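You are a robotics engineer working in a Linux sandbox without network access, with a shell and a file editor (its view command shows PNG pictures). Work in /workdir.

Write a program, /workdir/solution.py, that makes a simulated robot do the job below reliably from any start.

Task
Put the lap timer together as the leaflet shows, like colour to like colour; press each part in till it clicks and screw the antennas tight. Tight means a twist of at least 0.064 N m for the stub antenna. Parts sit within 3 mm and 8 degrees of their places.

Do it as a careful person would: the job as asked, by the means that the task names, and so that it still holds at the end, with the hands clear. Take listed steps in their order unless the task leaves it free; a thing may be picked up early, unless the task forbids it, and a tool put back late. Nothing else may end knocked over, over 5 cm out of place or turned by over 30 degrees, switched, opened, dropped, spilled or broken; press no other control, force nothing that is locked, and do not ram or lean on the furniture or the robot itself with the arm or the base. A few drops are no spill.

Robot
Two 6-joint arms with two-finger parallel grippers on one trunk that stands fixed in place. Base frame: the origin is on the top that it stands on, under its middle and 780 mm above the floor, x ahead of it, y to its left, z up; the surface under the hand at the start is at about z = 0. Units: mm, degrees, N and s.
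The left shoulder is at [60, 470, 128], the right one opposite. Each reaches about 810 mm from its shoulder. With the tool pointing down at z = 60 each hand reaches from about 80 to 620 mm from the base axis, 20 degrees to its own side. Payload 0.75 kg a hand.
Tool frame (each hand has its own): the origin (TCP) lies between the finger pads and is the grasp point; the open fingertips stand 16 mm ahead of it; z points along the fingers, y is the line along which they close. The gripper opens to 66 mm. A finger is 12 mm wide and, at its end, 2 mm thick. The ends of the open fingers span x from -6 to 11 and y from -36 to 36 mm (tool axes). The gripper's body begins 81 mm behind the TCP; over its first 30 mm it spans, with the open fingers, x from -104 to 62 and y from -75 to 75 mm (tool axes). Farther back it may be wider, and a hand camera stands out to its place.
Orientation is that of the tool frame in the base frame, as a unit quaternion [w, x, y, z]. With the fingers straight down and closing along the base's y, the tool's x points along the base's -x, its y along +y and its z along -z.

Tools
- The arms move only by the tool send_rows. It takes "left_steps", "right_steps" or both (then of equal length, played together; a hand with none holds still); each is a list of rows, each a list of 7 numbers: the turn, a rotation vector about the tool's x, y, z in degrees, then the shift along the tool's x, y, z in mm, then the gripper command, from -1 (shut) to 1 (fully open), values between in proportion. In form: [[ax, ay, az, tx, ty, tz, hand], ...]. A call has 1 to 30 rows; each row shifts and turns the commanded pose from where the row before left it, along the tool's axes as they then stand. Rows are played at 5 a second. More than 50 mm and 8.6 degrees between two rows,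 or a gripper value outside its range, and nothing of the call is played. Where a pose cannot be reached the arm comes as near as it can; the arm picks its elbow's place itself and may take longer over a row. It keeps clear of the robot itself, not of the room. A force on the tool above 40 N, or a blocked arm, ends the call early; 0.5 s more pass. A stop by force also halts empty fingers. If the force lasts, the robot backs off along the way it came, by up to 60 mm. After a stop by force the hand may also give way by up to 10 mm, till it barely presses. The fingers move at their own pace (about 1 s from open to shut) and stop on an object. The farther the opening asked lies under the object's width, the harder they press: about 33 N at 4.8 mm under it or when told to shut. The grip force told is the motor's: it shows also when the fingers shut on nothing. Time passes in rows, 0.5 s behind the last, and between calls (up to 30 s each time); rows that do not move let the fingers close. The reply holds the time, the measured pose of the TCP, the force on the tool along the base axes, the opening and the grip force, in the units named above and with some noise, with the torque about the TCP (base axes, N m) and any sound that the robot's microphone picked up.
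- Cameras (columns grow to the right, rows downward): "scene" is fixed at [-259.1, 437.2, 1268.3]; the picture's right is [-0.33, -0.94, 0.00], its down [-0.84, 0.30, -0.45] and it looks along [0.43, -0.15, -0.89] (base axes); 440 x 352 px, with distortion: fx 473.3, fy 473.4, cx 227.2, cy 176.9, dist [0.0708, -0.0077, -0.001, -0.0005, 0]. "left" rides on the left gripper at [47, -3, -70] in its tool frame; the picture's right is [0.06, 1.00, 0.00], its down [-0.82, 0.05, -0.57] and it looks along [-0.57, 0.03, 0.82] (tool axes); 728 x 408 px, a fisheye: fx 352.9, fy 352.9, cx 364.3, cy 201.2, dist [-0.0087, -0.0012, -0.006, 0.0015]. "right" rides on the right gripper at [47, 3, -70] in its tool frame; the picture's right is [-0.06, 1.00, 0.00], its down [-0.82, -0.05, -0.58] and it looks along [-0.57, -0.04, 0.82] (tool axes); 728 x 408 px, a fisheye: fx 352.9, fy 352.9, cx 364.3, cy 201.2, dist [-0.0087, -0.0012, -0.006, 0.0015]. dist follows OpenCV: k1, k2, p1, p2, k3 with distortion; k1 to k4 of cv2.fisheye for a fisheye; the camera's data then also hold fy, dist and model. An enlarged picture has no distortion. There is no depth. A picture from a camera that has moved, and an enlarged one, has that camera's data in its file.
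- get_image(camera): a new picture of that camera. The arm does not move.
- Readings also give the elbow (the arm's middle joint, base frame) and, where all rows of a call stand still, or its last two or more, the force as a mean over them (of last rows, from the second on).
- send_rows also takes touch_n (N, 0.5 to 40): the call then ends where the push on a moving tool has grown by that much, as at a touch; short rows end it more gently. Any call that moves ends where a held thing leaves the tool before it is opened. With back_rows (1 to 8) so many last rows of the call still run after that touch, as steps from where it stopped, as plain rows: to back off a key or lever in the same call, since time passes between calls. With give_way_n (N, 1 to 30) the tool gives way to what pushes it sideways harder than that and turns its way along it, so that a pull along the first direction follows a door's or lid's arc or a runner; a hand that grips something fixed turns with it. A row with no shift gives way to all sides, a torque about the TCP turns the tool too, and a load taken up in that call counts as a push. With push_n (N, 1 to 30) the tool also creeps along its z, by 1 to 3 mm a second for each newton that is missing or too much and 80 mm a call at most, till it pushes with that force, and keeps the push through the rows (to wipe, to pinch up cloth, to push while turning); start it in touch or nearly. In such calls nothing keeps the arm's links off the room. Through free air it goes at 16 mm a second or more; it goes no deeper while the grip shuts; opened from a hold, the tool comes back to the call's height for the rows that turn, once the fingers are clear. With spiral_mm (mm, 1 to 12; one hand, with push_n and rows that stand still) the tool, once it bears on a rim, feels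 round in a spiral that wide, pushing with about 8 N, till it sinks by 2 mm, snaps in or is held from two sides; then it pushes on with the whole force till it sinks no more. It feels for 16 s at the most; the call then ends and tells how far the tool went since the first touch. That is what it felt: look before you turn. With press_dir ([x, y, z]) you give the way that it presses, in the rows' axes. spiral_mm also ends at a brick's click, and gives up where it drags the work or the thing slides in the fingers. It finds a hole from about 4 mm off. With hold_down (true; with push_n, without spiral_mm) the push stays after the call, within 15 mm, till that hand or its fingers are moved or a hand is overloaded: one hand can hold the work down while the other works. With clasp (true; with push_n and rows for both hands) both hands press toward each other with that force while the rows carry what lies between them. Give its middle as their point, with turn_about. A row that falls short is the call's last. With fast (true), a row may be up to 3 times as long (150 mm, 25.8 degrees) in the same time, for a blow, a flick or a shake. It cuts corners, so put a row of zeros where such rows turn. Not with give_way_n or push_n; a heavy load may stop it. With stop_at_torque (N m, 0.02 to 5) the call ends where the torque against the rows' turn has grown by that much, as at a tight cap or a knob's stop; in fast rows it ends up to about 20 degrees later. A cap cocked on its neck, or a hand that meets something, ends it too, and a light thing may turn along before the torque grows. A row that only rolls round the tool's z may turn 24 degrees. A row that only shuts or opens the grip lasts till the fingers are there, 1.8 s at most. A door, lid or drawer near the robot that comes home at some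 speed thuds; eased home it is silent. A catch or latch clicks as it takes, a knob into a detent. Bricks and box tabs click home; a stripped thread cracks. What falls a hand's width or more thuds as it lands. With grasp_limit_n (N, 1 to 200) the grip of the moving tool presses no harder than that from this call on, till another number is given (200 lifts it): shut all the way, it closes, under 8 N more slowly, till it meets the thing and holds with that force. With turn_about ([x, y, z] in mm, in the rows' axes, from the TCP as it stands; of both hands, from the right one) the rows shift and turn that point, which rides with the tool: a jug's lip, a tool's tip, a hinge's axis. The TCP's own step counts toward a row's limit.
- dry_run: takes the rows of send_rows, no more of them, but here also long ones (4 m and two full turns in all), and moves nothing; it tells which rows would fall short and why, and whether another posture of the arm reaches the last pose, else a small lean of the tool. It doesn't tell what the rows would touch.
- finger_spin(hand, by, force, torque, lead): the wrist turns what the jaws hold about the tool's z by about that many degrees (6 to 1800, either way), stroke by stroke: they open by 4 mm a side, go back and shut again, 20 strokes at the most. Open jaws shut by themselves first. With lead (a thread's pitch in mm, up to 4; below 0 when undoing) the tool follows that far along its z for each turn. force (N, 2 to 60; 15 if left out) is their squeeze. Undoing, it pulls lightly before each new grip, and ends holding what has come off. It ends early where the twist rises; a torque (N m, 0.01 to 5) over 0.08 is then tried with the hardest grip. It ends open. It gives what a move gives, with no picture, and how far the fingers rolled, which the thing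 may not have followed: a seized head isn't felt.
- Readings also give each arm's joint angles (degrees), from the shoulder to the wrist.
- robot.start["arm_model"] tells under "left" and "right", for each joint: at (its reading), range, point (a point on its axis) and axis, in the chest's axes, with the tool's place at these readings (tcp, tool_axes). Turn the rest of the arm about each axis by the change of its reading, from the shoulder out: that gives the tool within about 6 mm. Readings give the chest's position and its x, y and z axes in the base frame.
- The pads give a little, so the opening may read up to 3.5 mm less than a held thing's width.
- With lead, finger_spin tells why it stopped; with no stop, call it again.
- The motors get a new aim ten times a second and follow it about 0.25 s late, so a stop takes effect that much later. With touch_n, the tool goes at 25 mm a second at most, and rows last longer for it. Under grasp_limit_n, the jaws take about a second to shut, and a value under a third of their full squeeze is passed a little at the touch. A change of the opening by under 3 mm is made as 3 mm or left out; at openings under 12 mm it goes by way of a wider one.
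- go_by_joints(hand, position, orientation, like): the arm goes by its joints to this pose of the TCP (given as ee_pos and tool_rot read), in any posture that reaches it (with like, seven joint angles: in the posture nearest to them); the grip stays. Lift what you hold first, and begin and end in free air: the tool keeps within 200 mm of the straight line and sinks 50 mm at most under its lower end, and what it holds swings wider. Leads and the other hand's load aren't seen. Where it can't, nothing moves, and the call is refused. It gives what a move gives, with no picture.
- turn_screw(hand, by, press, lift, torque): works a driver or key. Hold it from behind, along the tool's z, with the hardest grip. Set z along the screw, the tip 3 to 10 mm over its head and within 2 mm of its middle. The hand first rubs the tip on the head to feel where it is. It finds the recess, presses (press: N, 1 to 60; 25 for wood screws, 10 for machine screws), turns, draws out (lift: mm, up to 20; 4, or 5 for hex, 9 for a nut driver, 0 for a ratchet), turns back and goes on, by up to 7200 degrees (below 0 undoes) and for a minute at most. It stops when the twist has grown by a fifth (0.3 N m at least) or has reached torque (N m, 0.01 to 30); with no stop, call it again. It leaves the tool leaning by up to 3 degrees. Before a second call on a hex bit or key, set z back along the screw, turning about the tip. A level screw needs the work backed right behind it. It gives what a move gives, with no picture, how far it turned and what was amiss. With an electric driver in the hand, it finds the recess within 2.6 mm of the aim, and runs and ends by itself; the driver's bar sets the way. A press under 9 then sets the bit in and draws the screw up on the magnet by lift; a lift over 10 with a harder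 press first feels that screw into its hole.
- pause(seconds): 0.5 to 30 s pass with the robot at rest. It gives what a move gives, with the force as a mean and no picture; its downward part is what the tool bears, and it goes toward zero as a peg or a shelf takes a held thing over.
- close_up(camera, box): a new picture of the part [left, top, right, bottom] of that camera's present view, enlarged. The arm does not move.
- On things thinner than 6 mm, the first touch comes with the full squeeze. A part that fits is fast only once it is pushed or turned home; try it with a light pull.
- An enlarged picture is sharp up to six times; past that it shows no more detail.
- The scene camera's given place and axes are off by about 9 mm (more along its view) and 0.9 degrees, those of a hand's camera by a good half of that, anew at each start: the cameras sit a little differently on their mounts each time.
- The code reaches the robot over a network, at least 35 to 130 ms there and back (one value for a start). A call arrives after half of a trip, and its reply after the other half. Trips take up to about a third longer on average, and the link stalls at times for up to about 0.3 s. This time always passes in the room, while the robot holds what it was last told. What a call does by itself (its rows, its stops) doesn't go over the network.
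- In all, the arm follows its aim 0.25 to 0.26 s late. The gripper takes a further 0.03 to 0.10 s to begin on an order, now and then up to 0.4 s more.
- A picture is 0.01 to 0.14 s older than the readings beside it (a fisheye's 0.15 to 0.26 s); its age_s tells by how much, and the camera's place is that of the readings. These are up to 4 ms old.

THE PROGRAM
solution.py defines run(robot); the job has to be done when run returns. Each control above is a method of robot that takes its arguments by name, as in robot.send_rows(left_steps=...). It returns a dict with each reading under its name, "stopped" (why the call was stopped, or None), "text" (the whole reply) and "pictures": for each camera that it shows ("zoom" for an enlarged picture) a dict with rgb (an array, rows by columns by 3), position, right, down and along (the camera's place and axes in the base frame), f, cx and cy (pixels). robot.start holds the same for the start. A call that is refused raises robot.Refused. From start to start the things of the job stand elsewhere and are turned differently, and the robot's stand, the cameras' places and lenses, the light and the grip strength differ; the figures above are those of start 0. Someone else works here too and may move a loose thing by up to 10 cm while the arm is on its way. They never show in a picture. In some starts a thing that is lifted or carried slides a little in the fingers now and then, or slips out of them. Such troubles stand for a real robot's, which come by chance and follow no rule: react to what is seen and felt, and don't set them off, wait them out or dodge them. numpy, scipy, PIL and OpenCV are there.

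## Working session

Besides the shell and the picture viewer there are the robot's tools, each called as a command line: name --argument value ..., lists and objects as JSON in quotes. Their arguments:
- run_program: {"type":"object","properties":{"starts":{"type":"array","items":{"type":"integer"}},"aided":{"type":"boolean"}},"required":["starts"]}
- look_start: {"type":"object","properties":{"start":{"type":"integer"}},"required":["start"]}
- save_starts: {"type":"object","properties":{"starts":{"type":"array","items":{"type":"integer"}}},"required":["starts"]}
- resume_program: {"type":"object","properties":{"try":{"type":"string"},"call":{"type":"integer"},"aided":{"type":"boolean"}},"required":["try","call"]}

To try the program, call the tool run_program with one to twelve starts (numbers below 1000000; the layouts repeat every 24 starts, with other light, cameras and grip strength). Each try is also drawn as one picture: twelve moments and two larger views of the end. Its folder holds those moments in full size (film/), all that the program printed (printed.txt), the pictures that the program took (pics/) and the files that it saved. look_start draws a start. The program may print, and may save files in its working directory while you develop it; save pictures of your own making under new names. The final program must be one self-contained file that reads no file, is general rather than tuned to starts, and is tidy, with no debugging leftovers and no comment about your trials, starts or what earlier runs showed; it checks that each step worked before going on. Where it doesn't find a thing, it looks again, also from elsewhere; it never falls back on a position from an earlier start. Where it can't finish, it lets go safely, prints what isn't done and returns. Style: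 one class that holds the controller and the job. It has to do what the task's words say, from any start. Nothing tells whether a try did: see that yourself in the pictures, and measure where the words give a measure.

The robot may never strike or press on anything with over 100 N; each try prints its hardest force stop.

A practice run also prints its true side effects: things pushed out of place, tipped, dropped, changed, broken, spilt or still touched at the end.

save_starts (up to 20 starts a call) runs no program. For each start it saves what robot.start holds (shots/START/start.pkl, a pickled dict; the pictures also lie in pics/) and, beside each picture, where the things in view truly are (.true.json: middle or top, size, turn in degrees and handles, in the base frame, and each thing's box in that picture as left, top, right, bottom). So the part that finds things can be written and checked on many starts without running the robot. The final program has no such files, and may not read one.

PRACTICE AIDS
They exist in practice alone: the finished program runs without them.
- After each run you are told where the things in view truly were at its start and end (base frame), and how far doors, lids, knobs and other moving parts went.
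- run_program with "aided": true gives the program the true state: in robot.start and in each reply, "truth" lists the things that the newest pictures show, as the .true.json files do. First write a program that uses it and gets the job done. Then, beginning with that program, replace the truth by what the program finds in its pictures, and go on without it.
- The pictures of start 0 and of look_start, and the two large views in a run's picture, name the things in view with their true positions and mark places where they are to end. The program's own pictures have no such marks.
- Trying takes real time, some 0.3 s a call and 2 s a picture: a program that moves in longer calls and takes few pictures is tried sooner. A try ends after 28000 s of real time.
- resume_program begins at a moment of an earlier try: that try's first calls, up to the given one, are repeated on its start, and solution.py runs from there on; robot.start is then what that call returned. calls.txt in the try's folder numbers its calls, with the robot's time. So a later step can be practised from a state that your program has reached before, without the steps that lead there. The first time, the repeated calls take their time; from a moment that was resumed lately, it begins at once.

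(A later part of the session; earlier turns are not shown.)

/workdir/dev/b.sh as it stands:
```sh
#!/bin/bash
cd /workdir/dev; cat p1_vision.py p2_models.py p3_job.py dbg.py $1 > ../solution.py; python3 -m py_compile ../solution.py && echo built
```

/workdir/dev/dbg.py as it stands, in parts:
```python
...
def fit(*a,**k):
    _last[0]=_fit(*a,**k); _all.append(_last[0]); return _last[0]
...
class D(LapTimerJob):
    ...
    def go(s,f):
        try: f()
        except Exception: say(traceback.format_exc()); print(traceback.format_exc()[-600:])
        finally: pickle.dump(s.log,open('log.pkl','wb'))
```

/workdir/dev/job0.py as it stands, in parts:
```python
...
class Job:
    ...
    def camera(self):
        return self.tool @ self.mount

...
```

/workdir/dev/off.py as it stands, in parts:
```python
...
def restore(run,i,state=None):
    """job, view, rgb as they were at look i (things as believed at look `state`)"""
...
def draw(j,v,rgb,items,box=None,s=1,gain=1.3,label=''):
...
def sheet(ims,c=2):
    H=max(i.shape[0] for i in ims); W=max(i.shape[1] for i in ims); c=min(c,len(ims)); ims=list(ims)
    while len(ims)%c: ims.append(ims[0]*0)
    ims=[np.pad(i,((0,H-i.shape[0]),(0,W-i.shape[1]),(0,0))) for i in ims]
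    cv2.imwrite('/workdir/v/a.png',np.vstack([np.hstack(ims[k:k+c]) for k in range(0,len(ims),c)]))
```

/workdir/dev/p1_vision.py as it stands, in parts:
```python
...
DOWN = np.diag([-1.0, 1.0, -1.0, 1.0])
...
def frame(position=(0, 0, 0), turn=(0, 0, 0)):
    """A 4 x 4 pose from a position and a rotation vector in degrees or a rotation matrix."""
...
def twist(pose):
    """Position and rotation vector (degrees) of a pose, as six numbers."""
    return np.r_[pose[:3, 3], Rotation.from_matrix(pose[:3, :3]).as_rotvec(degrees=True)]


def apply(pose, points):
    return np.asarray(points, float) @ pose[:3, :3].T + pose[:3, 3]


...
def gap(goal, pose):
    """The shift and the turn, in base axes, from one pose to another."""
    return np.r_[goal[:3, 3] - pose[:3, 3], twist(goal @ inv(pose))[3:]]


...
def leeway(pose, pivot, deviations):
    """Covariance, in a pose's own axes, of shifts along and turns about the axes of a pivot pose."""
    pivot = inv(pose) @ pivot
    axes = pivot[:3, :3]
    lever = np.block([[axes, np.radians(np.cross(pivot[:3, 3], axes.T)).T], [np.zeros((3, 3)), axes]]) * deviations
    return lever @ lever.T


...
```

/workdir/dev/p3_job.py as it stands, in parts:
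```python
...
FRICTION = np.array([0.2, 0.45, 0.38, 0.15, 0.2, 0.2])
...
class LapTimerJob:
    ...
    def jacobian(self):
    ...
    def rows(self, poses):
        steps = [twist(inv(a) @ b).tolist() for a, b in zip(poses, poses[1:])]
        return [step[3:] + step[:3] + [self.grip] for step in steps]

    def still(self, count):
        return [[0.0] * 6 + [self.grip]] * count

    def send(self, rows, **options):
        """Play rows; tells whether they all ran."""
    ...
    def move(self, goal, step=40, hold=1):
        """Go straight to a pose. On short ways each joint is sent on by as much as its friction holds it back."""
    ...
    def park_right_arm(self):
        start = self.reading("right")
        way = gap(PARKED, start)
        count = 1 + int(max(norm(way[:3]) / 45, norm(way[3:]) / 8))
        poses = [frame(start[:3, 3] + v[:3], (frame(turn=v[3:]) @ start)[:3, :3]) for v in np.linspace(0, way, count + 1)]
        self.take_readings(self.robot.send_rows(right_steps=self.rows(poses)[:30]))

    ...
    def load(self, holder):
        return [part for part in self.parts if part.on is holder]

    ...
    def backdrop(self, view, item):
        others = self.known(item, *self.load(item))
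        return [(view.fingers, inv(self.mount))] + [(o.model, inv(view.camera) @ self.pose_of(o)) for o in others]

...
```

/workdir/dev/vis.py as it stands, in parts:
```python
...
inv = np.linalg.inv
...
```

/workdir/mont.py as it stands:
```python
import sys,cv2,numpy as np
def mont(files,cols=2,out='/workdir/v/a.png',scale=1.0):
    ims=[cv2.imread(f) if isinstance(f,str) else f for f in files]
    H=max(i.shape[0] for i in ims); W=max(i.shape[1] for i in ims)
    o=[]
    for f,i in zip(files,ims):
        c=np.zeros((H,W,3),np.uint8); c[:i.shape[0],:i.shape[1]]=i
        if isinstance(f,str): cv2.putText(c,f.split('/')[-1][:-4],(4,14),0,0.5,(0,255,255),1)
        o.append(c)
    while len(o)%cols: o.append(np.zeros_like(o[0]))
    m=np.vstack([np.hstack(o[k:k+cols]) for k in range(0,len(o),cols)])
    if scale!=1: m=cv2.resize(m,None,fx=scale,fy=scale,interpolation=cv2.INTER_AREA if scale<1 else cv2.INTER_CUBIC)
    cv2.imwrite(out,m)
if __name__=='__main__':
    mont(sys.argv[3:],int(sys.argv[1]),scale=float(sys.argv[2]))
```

```bash
cd /workdir/runs; awk '/===== yellow/,0' 020_start3/dbg.txt | cut -c1-170 | grep -v "rack\|sight" | head -75
```

```text
===== yellow card #44 p17
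   grip cost 3 tool [197.5 136.3  48.    0.    0.   -0.8] open 42 0.1s
   travelled 3s #46 t 57.8 tool [199.1 135.2 101.7  -0.6  -0.5  -0.7] F [-1.4, 2.3, 0.6] T [0.24, 0.04, -0.03] w 41.6 elb 387.8
   grip #57 t 66.3 tool [197.2 136.7  48.4  -0.4   0.1  -1. ] F [1.46, -3.67, -0.45] T [-0.18, -0.05, -0.01] w 24.8 elb 366.0
   travelled 7s #61 t 71.2 tool [312.3 311.3  92.4  -0.1   1.   -0.6] F [3.1, -1.2, -0.1] T [0.0, 0.12, 0.06] w 24.8 elb 450.0
    p22 base 0.94 456 [296.6 292.3  -0.7] lean [-0.8 -0.7] rise 0.2 
       held 0.65 0.69 [ -2.1   0.5 -42.9   0.6   0.3  -0.1] miss [-5.4  0.4 38. ]
    p23 base 0.95 443 [296.3 291.9  -0.8] lean [-0.8 -0.7] rise 0.2 
       held 0.72 0.77 [ -2.    0.5 -43.    0.6   0.2  -0.1] miss [ 1.2  1.  24.6]
    p24 base 0.93 403 [296.3 292.1  -1. ] lean [-0.8 -0.9] rise 1.5 
       held 0.72 0.77 [ -2.    0.4 -42.9   0.6   0.1  -0.1] miss [ 0.6 -0.8 14.5]
    p25 base 0.92 423 [296.5 291.8  -0.8] lean [-0.7 -0.8] rise 0.3 
       held 0.73 0.75 [ -2.    0.4 -42.9   0.6   0.2  -0.1] miss [-0.3 -0.3 10.2]
   before #68 t 75.7 tool [316.7 310.1  64.5  -0.4  -0.2  -1.1] F [0.2, -0.9, 2.4] T [0.1, 0.17, -0.01] w 24.8 elb 442.0
   ! call 69 ['went: [2.6, 0.4, -5.4]', 'heard: snap', 'stopped in row 10: sank']
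   pushed #70 t 83.9 tool [319.1 310.7  55.2  -0.6  -0.6  -1.1] F [0.25, 0.18, 2.66] T [0.05, -0.01, -0.06] w 24.8 elb 438.9
    p26 base 0.86 452 [296.  292.6  -0.8] lean [-0.7 -0.5] rise -0.0 
    seat 0.99 230 [18.3 19.  12.2  0.2  3.9  0.1] off 0.8
===== green card #74 p27
   grip cost 21 tool [193.   -0.6  48.   18.7  -0.2 178. ] open 42 0.1s
   travelled 7s #76 t 94.3 tool [205.7  -0.5 102.1  17.1   1.6 177.8] F [-0.7, -1.5, 2.4] T [0.21, 0.02, -0.02] w 41.6 elb 272.0
   grip #87 t 106.9 tool [194.4   1.   46.5  18.7  -0.  176.9] F [2.58, -6.35, -0.41] T [0.2, 0.14, -0.04] w 24.8 elb 261.8
   travelled 10s #91 t 115.5 tool [313.4 274.4  92.   -0.2 -11.3  -0.5] F [0.7, 0.7, 2.8] T [0.12, 0.18, 0.06] w 24.8 elb 450.9
    p32 base 0.93 404 [298.1 292.8  -0.7] lean [-0.8 -0.5] rise 1.0 
       held 0.51 0.55 [ -8.7   0.2 -39.7  20.2  -0.6 178.8] miss [-2.9  0.6 40.7]
    p33 base 0.90 380 [298.1 292.6  -0.6] lean [-0.7 -0.8] rise 0.3 
       held 0.42 0.47 multi 0.58 SLID [  12.8   -1.1  -26.4   50.9    2.4 -172.3] miss [17.  -2.2 38.7]
    p34 base 0.82 301 [297.6 291.8  -1.2] lean [-0.1 -1. ] rise -2.5 
       held 0.41 0.71 SLID [  10.8   -1.4  -23.4   51.     3.6 -172.1] miss [-0.2  0.6 12.1]
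    p35 base 0.77 298 [297.7 291.8  -1.2] lean [-0.  -0.8] rise -2.6 
       held 0.70 0.70 [  10.8   -1.5  -23.3   51.     3.6 -172. ] miss [-1.2 -0.3 11.5]
    p36 base 0.78 300 [297.5 291.7  -1.2] lean [-0.  -0.7] rise -2.3 
       held 0.70 0.71 [  10.8   -1.5  -23.3   51.     3.6 -172. ] miss [-0.2 -0.7 10.5]
   before #100 t 125.8 tool [319.2 274.2  47.2  -2.2  33.3  -1.8] F [3.7, -3.3, 0.3] T [0.1, 0.18, -0.04] w 24.8 elb 392.2
   ! call 101 ['went: [1.6, 0.1, -4.4]']
   pushed #101 t 143.8 tool [320.9 274.1  37.9  -1.   33.3   1.1] F [-0.08, -2.75, 10.7] T [0.03, 0.45, 0.07] w 24.8 elb 389.9
    p37 base 0.77 270 [297.4 291.6  -1.2] lean [-0.  -0.6] rise -2.4 
       held 0.61 0.64 [  11.1   -1.5  -23.4   50.7    3.6 -172. ] miss [ 2.3 -0.5  1.3]
   before #102 t 143.8 tool [321.3 273.6  38.3  -1.1  33.3   1.1] F [-0.08, -2.75, 10.7] T [0.03, 0.45, 0.07] w 24.8 elb 389.9
   pushed #103 t 146.7 tool [322.2 273.2  35.5  -1.2  32.7   1.4] F [2.06, -4.69, 28.99] T [0.59, 0.5, -0.24] w 24.8 elb 389.9
TROUBLE the green card did not click
===== green card #104 p38
   travelled 12s #107 t 155.8 tool [311.2 271.7  76.6 -50.3  -2.6 171. ] F [-0.9, 0.4, 2.9] T [0.18, 0.02, 0.19] w 24.8 elb 459.0
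    p38 base 0.55 259 [297.4 291.6  -1.2] lean [-0.  -0.6] rise -2.4 FAILED
    p38 seek base 0.23 [303.1 296.1  -0.3  -1.3  -1.7  -1.1] 5s
    p38 base 0.55 259 [302.5 292.4  -0.1] lean [-1.  -0.3] rise -0.7 
       held 0.49 0.65 SLID [  11.7   -1.4  -25.2   49.4    3.3 -172.9] miss [-4.7 -0.6 39.8]
    p39 base 0.65 223 [302.9 291.6  -0.2] lean [-1.1 -0.4] rise -1.4 
       held 0.71 0.71 [  11.8   -1.4  -25.4   49.4    3.3 -172.9] miss [-0.   0.9 20.3]
    p40 base 0.61 211 [303.3 291.2  -0.2] lean [-1.2 -0.5] rise -1.4 
       held 0.71 0.72 [  11.8   -1.4  -25.3   49.3    3.2 -172.9] miss [-0.5 -0.9 12.7]
    p41 base 0.61 215 [302.9 291.5  -0.1] lean [-1.2 -0.5] rise -1.6 
       held 0.71 0.71 [  11.8   -1.4  -25.4   49.3    3.3 -172.9] miss [-0.3 -0.3 11.3]
   before #114 t 165.1 tool [317.6 269.8  50.4 -49.3  -3.2 172.7] F [-0.8, 0.4, 5.6] T [0.11, -0.12, 0.17] w 24.8 elb 433.8
   ! call 115 ['went: [-1.9, 0.0, -15.7]', 'stopped in row 10: sank']
   pushed #116 t 173.9 tool [315.  270.2  34.8 -54.1  -1.9 170.6] F [0.81, -1.39, 0.31] T [0.12, -0.01, 0.16] w 24.8 elb 423.0
    p42 base 0.58 198 [302.9 291.5  -0.1] lean [-1.2 -0.5] rise -1.6 FAILED
    p42 seek base 0.35 [303.3 290.6   0.5   0.1  -1.    0.2] 3s
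    p42 base 0.58 198 [303.5 290.9  -0.2] lean [-1.1 -0.1] rise -2.2 
       held 0.51 0.52 [  11.9   -1.3  -25.1   49.1    3.1 -172.9] miss [-0.7 -0.6 -4.1]
   before #117 t 173.9 tool [316.4 269.1  34.6 -53.7  -2.2 170.7] F [0.81, -1.39, 0.31] T [0.12, -0.01, 0.16] w 24.8 elb 423.0
   ! call 118 ['stopped in row 4: the force on the tool passed its limit at 50 N (the readings are from after the stop)']
   pushed #119 t 180.3 tool [315.1 268.8  34.  -56.   -1.7 169.9] F [-1.66, 2.09, 2.26] T [-0.03, 0.03, -0.1] w 24.8 elb 422.0
TROUBLE the green card did not click
===== green card #120 p43
   travelled 5s #123 t 184.6 tool [ 318.7  269.3   79.3   48.9    3.1 -173. ] F [-2.4, 3.5, -1.4] T [-0.17, 0.04, -0.06] w 24.8 elb 452.0
    p43 base 0.66 228 [301.9 291.7   0.1] lean [-1.3 -0.2] rise -1.8 
       held 0.35 0.68 SLID [  12.9   -1.2  -30.4   43.4    2.5 -174.5] miss [ 5.1 -2.2 36.2]
    p44 base 0.56 249 [301.9 291.7   0.1] lean [-1.3 -0.2] rise -1.8 FAILED
    p44 seek base 0.17 [338.1 388.8  -2.9  11.8  -2.9 178.1] 4s
    p44 base 0.56 249 [301.9 291.7  -0.1] lean [-1.3 -0.4] rise -1.3 
       held 0.44 0.57 SLID [  12.9   -1.1  -30.9   42.7    2.3 -174.7] miss [-0.4  1.7 20.3]
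    p45 base 0.56 240 [301.9 291.7  -0.1] lean [-1.3 -0.4] rise -1.3 FAILED
    p45 seek base 0.17 [301.9 298.8   0.6   0.5  -0.8   0.1] 4s
    p45 base 0.56 240 [302.4 291.8  -0.2] lean [-1.2 -0.5] rise -1.3 
```

```bash
cd /workdir/dev; cat > t6.py <<'E'
from off import *
ims=[]
for r,i in (('020_start3',31),('020_start3',32),('020_start3',33),('020_start3',35),('020_start3',23),('020_start3',25)):
    j,v,rgb=restore(r,i); ims.append(draw(j,v,rgb,[j.held or j.parts[2]],box=(210,150,300,300),s=1.6,label='p%d'%i))
sheet(ims,3)
E
python3 t6.py
```

```text
(no output)
```

View /workdir/v/a.png

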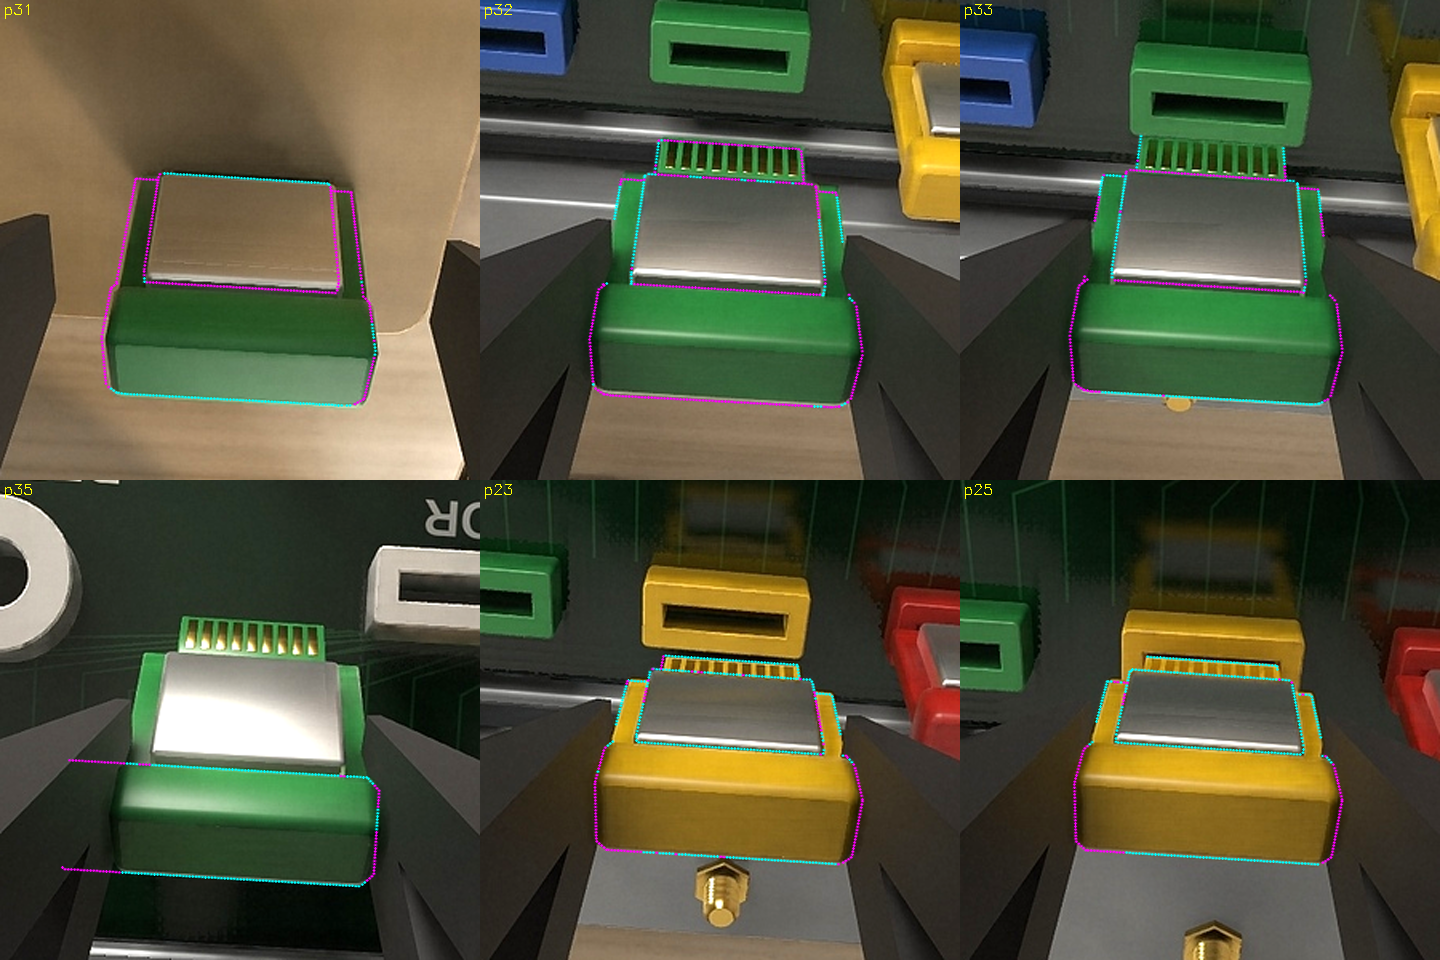

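```bash
cd /workdir/runs; awk '/===== red/,/===== yellow/' 020_start22/dbg.txt | cut -c1-150 | grep -v "rack\|sight\| base " | head -42; awk '/===== beeper/,0' 020_start22/dbg.txt | cut -c1-150 | grep -v " rack \| base " | head -110
```

```text
===== red card #10 p5
   grip cost 1 tool [259.7  63.8  48.    0.    0.   -3. ] open 42 0.1s
   travelled 5s #12 t 23.2 tool [261.4  63.  101.8  -0.2   0.1  -3. ] F [0.0, -1.0, 3.5] T [0.21, 0.07, -0.01] w 42.0 elb 330.0
   grip #21 t 30.2 tool [256.7  62.1  48.6   0.5  -0.4  -0.1] F [-3.63, 7.38, -0.1] T [-0.18, 0.01, 0.04] w 24.9 elb 313.0
   travelled 7s #25 t 36.0 tool [362.6 347.4  95.1  -0.9  -0.5  -0.2] F [1.1, 0.1, 3.6] T [-0.01, 0.22, 0.02] w 24.9 elb 453.1
       held 0.61 0.63 [ -1.3  -0.2 -42.6  -0.1   0.4  -0.1] miss [-1.2  3.  43.3]
       held 0.65 0.64 [ -1.3  -0.2 -42.4  -0.1   0.1  -0. ] miss [ 1.4 -0.8 20.9]
       held 0.66 0.66 [ -1.4  -0.2 -42.4  -0.1   0.4  -0. ] miss [ 0.8 -1.  12.9]
       held 0.64 0.64 [ -1.3  -0.2 -42.3  -0.2   0.2   0. ] miss [-1.   0.8 10.9]
       held 0.64 0.64 [ -1.3  -0.2 -42.3  -0.1   0.2   0. ] miss [-1.3  0.3 11.2]
       held 0.65 0.67 [ -1.4  -0.2 -42.4  -0.1   0.3  -0. ] miss [ 0.6 -0.5 11.3]
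   before #36 t 42.7 tool [364.6 344.1  65.    0.1  -0.3   3. ] F [-3.6, 0.9, 0.4] T [0.12, 0.17, -0.04] w 24.9 elb 444.9
   ! call 37 ['went: [0.5, 0.1, -1.2]']
   pushed #37 t 60.4 tool [367.7 342.9  62.9  -0.4  -1.5   4.3] F [-1.03, 0.48, 10.65] T [-0.05, 0.18, -0.06] w 24.9 elb 445.0
       held 0.35 0.46 multi 0.61 SLID [ -6.7  -0.2 -42.3  -0.4  11.3   0.3] miss [-0.8 -2.1  8.8]
TROUBLE the red card did not click
===== red card #39 p16
   travelled 5s #42 t 68.5 tool [361.4 345.   92.7   0.5 -11.8   2.3] F [1.6, -1.2, 2.1] T [0.07, 0.05, -0.06] w 24.9 elb 461.1
       held 0.47 0.51 [ -6.6  -0.3 -42.4  -0.4  11.1   0.5] miss [ 2.2 -0.1 39. ]
       held 0.59 0.57 [ -6.5  -0.2 -42.4  -0.4  11.    0.4] miss [-1.2  0.1 21.1]
       held 0.55 0.51 [ -6.6  -0.2 -42.4  -0.4  11.2   0.3] miss [-0.8 -0.6 13.3]
       held 0.59 0.58 [ -6.7  -0.2 -42.4  -0.4  11.4   0.3] miss [ 1.5  1.4 10.9]
       held 0.59 0.51 [ -6.7  -0.2 -42.4  -0.4  11.3   0.3] miss [-0.  -1.4 10.4]
       held 0.63 0.62 [ -6.6  -0.2 -42.3  -0.4  11.2   0.3] miss [-1.5  0.3  9.5]
       held 0.62 0.61 [ -6.6  -0.2 -42.4  -0.4  11.2   0.3] miss [ 0.6  0.2 11.6]
   before #55 t 76.5 tool [360.8 345.9  65.8   0.6 -11.4   3. ] F [-0.5, 1.2, -4.8] T [-0.15, -0.16, 0.0] w 24.9 elb 454.0
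   ! call 56 ['went: [0.5, 0.4, -0.5]']
   pushed #56 t 95.2 tool [367.8 343.9  54.6  -0.5 -13.3   1.7] F [0.7, -0.93, 10.25] T [-0.07, -0.09, 0.03] w 24.9 elb 451.2
       held 0.59 0.62 [ -6.9  -0.  -41.9  -0.1  12.2   0.3] miss [ 7.9 -3.   0.9]
TROUBLE the red card did not click
===== red card #58 p24
   travelled 3s #60 t 98.6 tool [362.7 346.7  92.5   0.4 -12.5   3. ] F [2.7, -0.8, -3.6] T [-0.09, -0.08, 0.02] w 24.9 elb 460.9
       held 0.49 0.49 multi 0.49 [ -6.9   0.2 -42.4   0.2  10.7   0.1] miss [ 4.6  2.2 37. ]
       held 0.52 0.53 [ -7.2   0.1 -41.6   0.1  12.4   0.3] miss [-1.2 -1.9 23.2]
       held 0.50 0.55 [ -7.    0.1 -41.8  -0.   12.1   0.4] miss [ 0.9 -1.2 14.4]
       held 0.51 0.58 [ -7.   -0.  -41.8  -0.1  12.2   0.4] miss [-0.8 -0.3 10.4]
       held 0.57 0.48 [ -6.9  -0.  -41.9  -0.1  12.2   0.3] miss [-0.1  0.5 10.5]
   before #69 t 107.8 tool [357.9 346.3  64.3   0.8 -11.8   3. ] F [-4.7, 2.9, -1.5] T [-0.15, -0.17, 0.02] w 24.9 elb 455.1
   ! call 70 ['went: [3.0, -0.2, -5.8]', 'heard: snap', 'stopped in row 10: sank']
   pushed #71 t 113.6 tool [362.1 345.2  53.7   1.5 -12.4   3.3] F [0.32, 0.1, 5.39] T [-0.02, 0.3, 0.0] w 24.9 elb 450.1
    seat 0.95 282 [18.4 57.  12.8  0.7  3.8  0.4] off 1.4
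===== yellow card #75 p30
===== beeper #205 p75
   grip cost 380 tool [553.1  86.8  25.5   6.2 -23.5  29.4] open 42 0.5s
   ! call 206 ['left hand out of reach, approached as far as the arm can: row 8 (row 8: the arm is stretched; short by 6.0 mm and 1.0 degrees)']
   travelled 6s #207 t 294.6 tool [522.1  71.4  95.7   7.1 -23.4  29.7] F [4.5, -4.6, 1.0] T [0.1, 0.12, 0.04] w 41.7 elb 256.1
    p75 seek beeper 0.99 [565.9  82.7  -5.4   0.5  -0.6  -3.2] 0s
   grip cost 659 tool [562.6  81.8  20.1   2.9 -24.6  11.6] open 42 0.5s
   travelled 4s #210 t 297.6 tool [537.7  76.8  67.7   3.  -24.3  11.4] F [13.5, -13.5, 0.0] T [0.24, 0.1, 0.09] w 41.7 elb 282.0
    p76 sight 1.00 168 [561.2  87.2  -4.1   0.9  -1.2   1.6]
    p77 sight 1.00 199 [561.3  87.1  -3.9   0.7  -1.2   1.8]
    p78 sight 0.95 255 [562.4  86.9  -3.7   0.9  -1.9   2.7]
    p79 sight 0.97 257 [562.1  87.   -3.8   0.9  -2.    2.7]
    p80 sight 0.94 260 [562.3  87.2  -3.9   0.9  -1.8   4.1]
TROUBLE the hand did not get to the beeper
===== beeper #221 p81
   grip cost 475 tool [558.5  85.7  21.5   4.7 -25.7  18.7] open 42 0.5s
   travelled 3s #223 t 307.9 tool [522.5  73.   99.1   4.8 -25.3  18.6] F [14.1, -15.0, 0.6] T [0.07, 0.18, 0.05] w 41.7 elb 275.0
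    p81 seek beeper 0.99 [557.3  84.   -6.    0.5  -0.1   3. ] 0s
   grip cost 494 tool [554.2  82.8  19.5   4.3 -24.   17.6] open 42 0.5s
   travelled 3s #226 t 310.4 tool [531.1  73.5  66.1   4.3 -23.5  16.9] F [-8.6, 8.6, -1.0] T [-0.08, -0.15, -0.07] w 41.7 elb 274.1
    p82 sight 1.00 159 [561.3  86.8  -4.6   0.8  -1.3   4.2]
    p83 sight 1.00 208 [562.1  86.7  -4.3   0.9  -1.7   4.9]
    p84 sight 0.94 252 [562.   86.8  -4.4   1.   -2.    5.4]
   grip #233 t 315.9 tool [559.   84.8  17.9   4.9 -26.   19.1] F [4.42, -4.92, 3.99] T [0.14, 0.19, 0.08] w 20.4 elb 272.0
   travelled 11s #238 t 323.8 tool [330.5 236.2  81.4 -12.2 -22.7 -56. ] F [0.8, 0.8, 3.3] T [0.05, 0.16, -0.05] w 20.4 elb 454.1
       held 0.00 0.91 SLID [ -5.6   0.  -22.   -3.2  24.6 -14.9] miss [-1.  -7.6 46.8]
       held 0.82 0.86 [ -5.6   0.  -22.   -3.1  24.5 -14.9] miss [-1.9 -1.7 20.9]
       held 0.78 0.77 [ -5.5   0.  -22.1  -3.2  24.7 -14.9] miss [ 0.6 -1.7 12.6]
       held 0.78 0.77 [ -5.6   0.1 -22.   -3.2  24.7 -14.9] miss [ 1.7 -0.5 12.2]
       held 0.56 0.61 [ -6.4   0.  -22.8  -3.2  24.9 -14.9] miss [-0.1  1.3  9.4]
       held 0.65 0.68 [ -6.4   0.1 -23.   -3.1  25.1 -15. ] miss [-0.9  0.7 10. ]
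       held 0.75 0.75 [ -6.4   0.1 -23.   -3.2  25.1 -14.9] miss [-0.5 -1.5 10.5]
   before #251 t 344.7 tool [332.2 242.7  44.3 -12.7 -23.1 -54.2] F [5.5, -4.6, -2.7] T [0.1, 0.17, -0.17] w 20.4 elb 442.7
   ! call 252 ['went: [1.0, -1.6, -0.2]']
   pushed #252 t 364.8 tool [336.4 239.8  42.4 -12.9 -24.9 -53.8] F [-0.6, 0.42, 10.25] T [-0.05, 0.15, -0.13] w 20.4 elb 440.9
       held 0.78 0.76 [ -6.4   0.1 -22.9  -3.3  25.2 -14.9] miss [ 4.2 -6.1  9.1]
TROUBLE the beeper did not click
===== beeper #254 p93
   travelled 6s #257 t 371.9 tool [332.6 240.9  72.1  -2.2 -25.5 -10. ] F [1.2, -1.2, 4.1] T [0.16, 0.16, 0.14] w 20.4 elb 443.0
       held 0.87 0.88 [ -6.4   0.  -23.1  -3.4  25.2 -14.9] miss [10.8  1.6 42.8]
       held 0.44 0.40 multi 0.48 [ -6.4   0.3 -22.7  -3.1  24.8 -14.9] miss [-1.8  0.1 22.3]
       held 0.83 0.85 [ -6.4   0.  -23.   -3.3  25.2 -14.9] miss [-1.7  0.8 12.7]
       held 0.81 0.81 [ -6.4   0.1 -23.   -3.3  25.2 -14.9] miss [ 1.2 -0.9 10.8]
       held 0.79 0.81 [ -6.4   0.1 -23.   -3.3  25.2 -14.9] miss [-1.4 -0.1 10.3]
       held 0.70 0.75 [ -6.4   0.  -23.   -3.3  25.1 -14.9] miss [-0.3  2.   9.8]
       held 0.80 0.81 [ -6.4   0.1 -23.   -3.3  25.2 -14.9] miss [ 1.1 -1.  12. ]
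   before #270 t 394.2 tool [324.7 239.5  45.8  -2.5 -25.7 -11.6] F [-0.2, 1.9, -4.3] T [-0.23, -0.01, -0.02] w 20.4 elb 429.9
   ! call 271 ['went: [1.1, -1.3, -0.2]']
   pushed #271 t 412.4 tool [330.9 233.   42.3  -4.  -27.4 -11.7] F [-0.72, 0.13, 9.96] T [0.27, -0.02, 0.08] w 20.4 elb 425.1
       held 0.71 0.81 [ -6.5   0.  -22.9  -3.2  24.9 -14.9] miss [ 8.1 -8.7  8.9]
TROUBLE the beeper did not click
===== beeper #273 p101
   travelled 3s #275 t 415.8 tool [322.4 241.3  72.9  -2.8 -24.7 -11.7] F [0.8, -0.2, -5.6] T [-0.17, -0.14, -0.09] w 20.4 elb 447.0
       held 0.90 0.89 [ -6.3   0.1 -23.1  -3.3  25.3 -14.9] miss [-1.6  0.4 38.1]
       held 0.67 0.65 [ -6.2   0.2 -22.9  -3.1  25.1 -15. ] miss [ 2.1 -1.9 24.9]
       held 0.84 0.86 [ -6.3   0.  -23.   -3.3  25.3 -14.9] miss [-2.2  0.5 12.9]
       held 0.81 0.80 [ -6.3   0.  -23.   -3.3  25.3 -14.9] miss [ 0.2 -1.1 11.2]
       held 0.82 0.82 [ -6.3   0.1 -23.   -3.3  25.3 -14.9] miss [ 1.   0.4 10.6]
       held 0.77 0.77 [ -6.3   0.  -23.   -3.2  25.3 -14.9] miss [-0.9  0.8 10.3]
       held 0.82 0.82 [ -6.3   0.1 -23.   -3.3  25.3 -14.9] miss [ 1.4 -1.9 11.8]
   before #288 t 426.5 tool [325.2 239.2  45.5  -3.3 -25.6 -11.1] F [2.4, -2.8, -1.4] T [0.13, 0.05, 0.02] w 20.4 elb 430.1
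   ! call 289 ['went: [1.0, -1.2, -0.1]']
   pushed #289 t 447.5 tool [330.6 233.6  42.3  -4.  -27.1 -10.1] F [-0.21, -0.05, 10.05] T [-0.15, -0.13, 0.0] w 20.4 elb 425.0
       held 0.74 0.79 [ -6.3   0.  -22.8  -3.2  25.  -14.9] miss [ 8.  -8.1  8.9]
TROUBLE the beeper did not click
===== beeper #291 p109
   travelled 3s #293 t 450.9 tool [321.  240.1  71.7  -2.5 -24.9 -11.3] F [0.5, -0.5, -4.6] T [-0.14, -0.15, -0.1] w 20.4 elb 445.9
       held 0.90 0.90 [ -6.2   0.1 -23.   -3.2  25.2 -14.9] miss [-2.6 -0.1 37.4]
       held 0.64 0.63 [ -6.2   0.2 -22.7  -3.   24.9 -15. ] miss [ 3.   0.3 24.7]
       held 0.77 0.78 [ -6.3   0.1 -22.9  -3.2  25.2 -14.9] miss [ 0.2 -0.9 14. ]
       held 0.84 0.83 [ -6.3   0.1 -22.9  -3.2  25.2 -14.9] miss [-0.3 -0.6 10.2]
   before #300 t 455.2 tool [323.6 240.2  43.8  -3.  -25.1 -11.5] F [0.4, -0.5, 3.6] T [0.14, 0.14, 0.1] w 20.4 elb 430.0
   ! call 301 ['went: [0.3, 0.3, -1.9]', 'heard: snap', 'stopped in row 10: sank']
   pushed #302 t 461.8 tool [324.8 240.9  34.7  -3.3 -26.2 -11.3] F [0.67, -0.33, 0.47] T [-0.08, -0.02, -0.02] w 20.4 elb 426.0
    seat 0.84 91 [-13.4 -51.   11.9  -0.3   0.1 -30. ] off 1.6
===== cell #306 p114
   grip cost 5 tool [336.7 411.3  18.9  -0.5  -1.6 -34.9] open 40 0.2s
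   travelled 5s #309 t 469.1 tool [334.8 411.3 103.2  -1.4  -1.  -34.7] F [1.1, -0.6, 1.6] T [-0.07, -0.25, 0.05] w 40.5 elb 468.9
    p114 seek cell 0.83 [335.5 408.9   6.4   2.4   2.3  59.8] 0s
   grip cost 9 tool [337.  408.2  17.4   0.    3.2 -30.2] open 40 0.2s
   travelled 3s #312 t 471.4 tool [340.6 408.5  71.7   0.2   3.  -29.6] F [-4.6, 0.9, -0.1] T [0.04, 0.12, -0.05] w 40.5 elb 463.2
    p115 sight 0.85 402 [334.2 409.2   7.8   1.9   1.9  60.1]
    p116 sight 0.74 482 [334.6 409.8   7.8   2.5   1.9  60.5]
    p117 sight 0.40 589 None
TROUBLE the cell is not where it was
===== cell #319 p118
   travelled 3s #321 t 479.2 tool [333.5 410.5 199.    0.1  -0.3  -0.4] F [1.0, 0.5, -4.7] T [-0.02, -0.17, -0.07] w 66.0 elb 473.9
    p118 seek cell 0.79 [333.2 409.    5.9  -0.8   0.1  58.6] 0s
   grip cost 10 tool [334.  408.6  16.9  -0.6  -0.5 -31.4] open 40 0.2s
   travelled 3s #324 t 482.1 tool [334.2 410.  101.9  -0.8  -0.4 -31.7] F [0.2, -0.4, 3.6] T [0.11, 0.23, -0.01] w 39.9 elb 468.9
    p119 seek cell 0.84 [335.8 409.6   6.6   2.7   1.3  59.9] 0s
   grip cost 7 tool [337.1 408.8  17.5   1.    2.7 -30.1] open 40 0.2s
   travelled 1s #326 t 483.5 tool [337.3 406.8  74.4   0.6   2.2 -30.1] F [1.2, -0.4, 3.4] T [-0.05, 0.18, -0.01] w 39.9 elb 464.0
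    p120 sight 0.82 383 [334.8 409.1   5.1   3.4   1.3  59.9]
    p121 sight 0.78 497 [334.1 410.    8.    2.4   0.5  60.4]
    p122 sight 0.39 582 None
TROUBLE the cell is not where it was
===== cell #333 p123
   travelled 2s #335 t 491.1 tool [333.8 410.5 199.9   0.5  -0.3  -0.5] F [1.2, -0.9, -4.8] T [0.04, -0.17, -0.01] w 66.0 elb 474.0
    p123 seek cell 0.82 [333.  408.7   7.6  -0.9  -0.2  57.8] 0s
   grip cost 5 tool [333.8 408.3  18.6  -0.5  -0.7 -32.2] open 40 0.2s
   travelled 3s #338 t 494.1 tool [334.4 409.4 102.   -0.5  -0.5 -32.4] F [-0.3, 0.7, 2.3] T [0.04, -0.03, -0.02] w 39.9 elb 469.0
    p124 seek cell 0.85 [335.6 409.6   5.9   2.7   1.3  59.9] 0s
   grip cost 10 tool [336.9 408.8  16.9   1.    2.7 -30.1] open 40 0.2s
   travelled 1s #340 t 495.4 tool [338.1 407.2  74.5   0.4   2.8 -30.3] F [-2.1, 0.3, 2.5] T [-0.06, 0.21, 0.04] w 39.9 elb 462.9
    p125 sight 0.85 383 [334.5 408.7   4.7   3.4   1.6  60.1]
    p126 sight 0.77 508 [333.5 410.    8.1   2.1   0.5  60.4]
    p127 sight 0.37 578 None
TROUBLE the cell is not where it was
===== cell #347 p128
   travelled 4s #350 t 504.4 tool [333.8 410.4 202.6   0.6   0.1   0.2] F [-1.2, 0.4, -3.1] T [0.0, -0.24, -0.01] w 66.0 elb 474.1
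```

```bash
cd /workdir/dev; cat > t6.py <<'E'
from off import *
ims=[]
for r,i in (('020_start22',115),('020_start22',116),('020_start22',117)):
    j,v,rgb=restore(r,i); c=j.parts[6]; pose=c.pose
    f=fit(v,c.model,inv(v.camera)@pose,leeway(pose,frame(apply(pose,c.key[1])),(10,10,4,4,4,8)),j.backdrop(v,c),20); c.pose=v.camera@f.pose; print(f.score,twist(c.pose))
    ims.append(draw(j,v,rgb,[c],box=(150,0,420,728),s=1,label='p%d'%i))
sheet(ims,3)
E
python3 t6.py
cat > x3.py <<'E'
def run(robot):
    j=D(robot)
    def f():
        j.park_right_arm(); rng=np.random.default_rng(1); data=[]
        for spot,yaw,pitch in (((315,310,100),0,0),((380,240,90),-50,-24),((200,20,100),0,0)):
            j.move(frame(spot,(0,0,yaw))@DOWN@frame(turn=(0,pitch,0)))
            cmd=np.zeros(6)
            for k in range(45):
                J=j.jacobian(); start=j.read
                d=rng.normal(size=6)*FRICTION*rng.choice([0.4,1.3])-0.25*cmd; cmd+=d
                ch=J@d; goal=frame(start[:3,3]+ch[:3],(frame(turn=ch[3:])@start)[:3,:3]); q0=np.array(j.reply['left_joint angles'])
                j.send(j.rows([start,goal])+j.still(1)); m=np.linalg.solve(J,gap(j.read,start)); r1=j.read; F=j.reply['left_force']
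                m2=None
                if k%5==0: j.send(j.still(5)); m2=np.linalg.solve(J,gap(j.read,r1))
                data.append(dict(spot=spot,d=d,m=m,m2=m2,q=np.array(j.reply['left_joint angles']),F=F,J=J))
        pickle.dump(data,open('fr.pkl','wb'))
    j.go(f)
E
./b.sh x3.py
```

```text
0.8027986920962226 [334.1 409.2   7.6   1.5   1.6  60.1]
0.6807503121633018 [334.6 409.8   7.6   2.4   1.9  60.4]
0.3548360154675974 [334.6 410.4   7.7   0.7   2.4  60.7]
built
```

View /workdir/v/a.png

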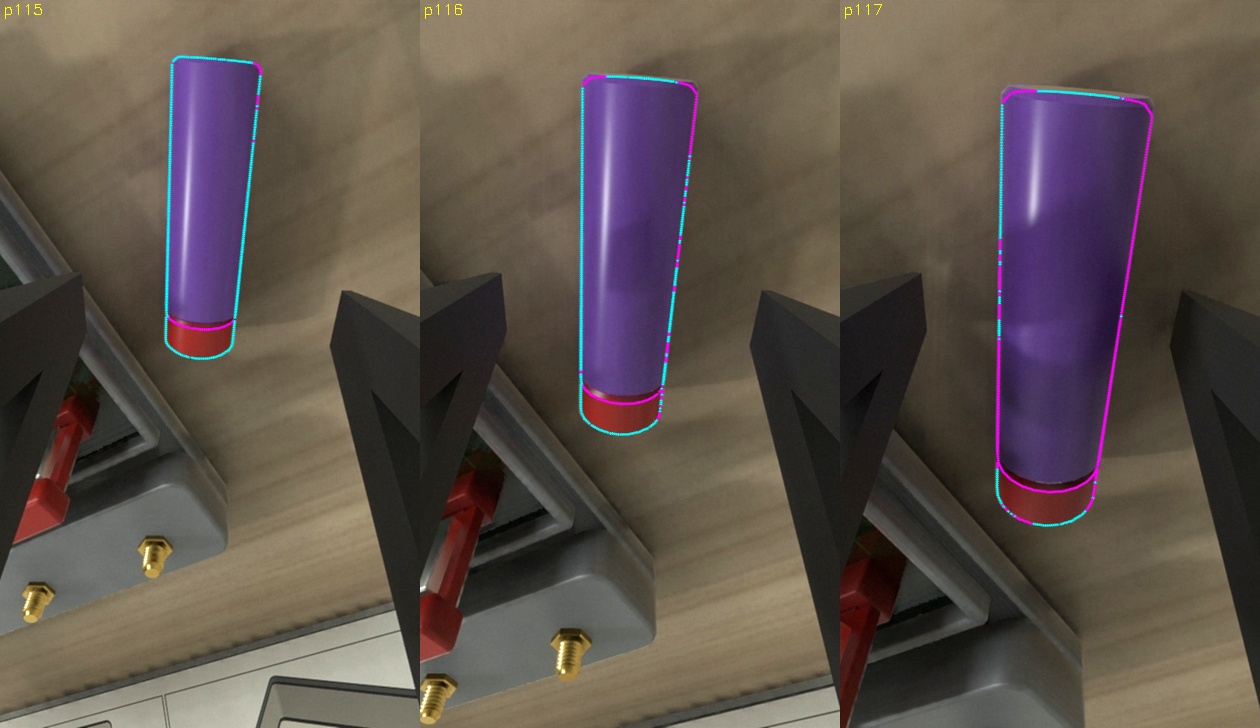

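run_program --starts '[22]'

```text
start 22: the program ran to its end; ended at 182 s after 166 calls; force stops 0; side effects: none; picture: runs/021_start22/film.png
truly, at the start (base frame, mm): red receiver card middle [261.0, 65.0, 24.0], turned -92.0 degrees; yellow receiver card middle [264.0, 157.0, 24.0], turned -92.0 degrees; green receiver card middle [259.0, 19.0, 24.0], turned -92.0 degrees; blue receiver card middle [263.0, 111.0, 24.0], turned -92.0 degrees; processor card middle [309.0, 128.0, 24.0], turned -92.0 degrees; round beeper middle [564.0, 86.0, 11.0], turned -19.0 degrees; purple cell middle [335.0, 413.0, 9.0], turned -33.0 degrees; purple cell middle [199.0, 109.0, 9.0], turned 79.0 degrees; timer hood middle [325.0, 532.0, 32.0], turned -179.0 degrees; stub antenna middle [424.0, 150.0, 39.0], turned -92.0 degrees; stub antenna middle [422.0, 104.0, 39.0], turned -92.0 degrees; stub antenna middle [420.0, 58.0, 39.0], turned -92.0 degrees; stub antenna middle [418.0, 12.0, 39.0], turned -92.0 degrees; timer parts rack middle [340.0, 85.0, 10.0], turned -92.0 degrees; timer base middle [347.0, 290.0, 18.0], turned -90.0 degrees; timer leaflet middle [595.0, 366.0, 133.0], turned -91.0 degrees
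truly, at the end (base frame, mm): red receiver card middle [261.0, 65.0, 24.0], turned -92.0 degrees; yellow receiver card middle [264.0, 157.0, 24.0], turned -92.0 degrees; green receiver card middle [259.0, 19.0, 24.0], turned -92.0 degrees; blue receiver card middle [263.0, 111.0, 24.0], turned -92.0 degrees; processor card middle [309.0, 128.0, 24.0], turned -92.0 degrees; round beeper middle [564.0, 86.0, 11.0], turned -19.0 degrees; purple cell middle [335.0, 413.0, 9.0], turned -33.0 degrees; purple cell middle [199.0, 109.0, 9.0], turned 79.0 degrees; timer hood middle [325.0, 532.0, 32.0], turned -179.0 degrees; stub antenna middle [424.0, 150.0, 39.0], turned -92.0 degrees; stub antenna middle [422.0, 104.0, 39.0], turned -92.0 degrees; stub antenna middle [420.0, 58.0, 39.0], turned -92.0 degrees; stub antenna middle [418.0, 12.0, 39.0], turned -92.0 degrees; timer parts rack middle [340.0, 85.0, 10.0], turned -92.0 degrees; spare motor middle [361.0, -453.0, 20.0], turned -35.0 degrees; spare motor middle [355.0, -497.0, 20.0], turned -110.0 degrees
```

```bash
cd /workdir/dev; cat > t8.py <<'E'
from off import *
import matplotlib; 
D=pickle.load(open('/workdir/runs/021_start22/fr.pkl','rb'))
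np.set_printoptions(precision=2,suppress=True)
im=np.full((3*250,6*250,3),255,np.uint8)
for s in range(3):
    R=D[45*s:45*s+45]; c=np.cumsum([r['d'] for r in R],0); m=np.cumsum([r['m']+(r['m2'] if r['m2'] is not None else 0) for r in R],0)
    print('creep',np.abs([r['m2'] for r in R if r['m2'] is not None]).max(0))
    for k in range(6):
        sc=100/(3*FRICTION[k]); P=np.c_[125+250*k+(c[:,k]-c[:,k].mean())*sc,125+250*s-(m[:,k]-m[:,k].mean())*sc].astype(np.int32)
        cv2.polylines(im,[P],False,(200,120,0),1,cv2.LINE_AA)
        for p in P: cv2.circle(im,tuple(map(int,p)),2,(0,0,0),-1)
        # play model fit
        best=min(((np.std(np.array([x:=0]+[ (x:=np.clip(x,ci-b-F,ci-b+F)) for ci in c[:,k]])[4:]-m[3:,k]),F) for F in np.arange(0.02,0.8,0.01) for b in np.linspace(-F,F,7)))
        print(s,k,'F %.2f rms %.3f'%(best[1],best[0]),end=' | ')
    print()
cv2.imwrite('/workdir/v/a.png',im)
E
sed -i 's/^import matplotlib; //' t8.py; sed -i 's/best=min.*/best=min((np.std(play(c[:,k]-b,F)[3:]-m[3:,k]),F) for F in np.arange(0.02,0.8,0.01) for b in np.linspace(-F,F,7))/; s/^im=np.full/def play(c,F):\n    x=0;o=[]\n    for ci in c: x=np.clip(x,ci-F,ci+F); o.append(x)\n    return np.array(o)\nim=np.full/' t8.py; python3 t8.py
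```

```text
creep [0.05 0.07 0.12 0.07 0.11 0.1 ]
0 0 F 0.13 rms 0.107 | 0 1 F 0.46 rms 0.057 | 0 2 F 0.34 rms 0.084 | 0 3 F 0.10 rms 0.107 | 0 4 F 0.12 rms 0.123 | 0 5 F 0.02 rms 0.197 | 
creep [0.08 0.05 0.11 0.26 0.11 0.3 ]
1 0 F 0.14 rms 0.098 | 1 1 F 0.59 rms 0.109 | 1 2 F 0.29 rms 0.135 | 1 3 F 0.14 rms 0.211 | 1 4 F 0.10 rms 0.186 | 1 5 F 0.02 rms 0.360 | 
creep [0.07 0.06 0.17 0.11 0.15 0.11]
2 0 F 0.17 rms 0.098 | 2 1 F 0.67 rms 0.156 | 2 2 F 0.20 rms 0.306 | 2 3 F 0.07 rms 0.119 | 2 4 F 0.37 rms 0.185 | 2 5 F 0.16 rms 0.139 | 
```

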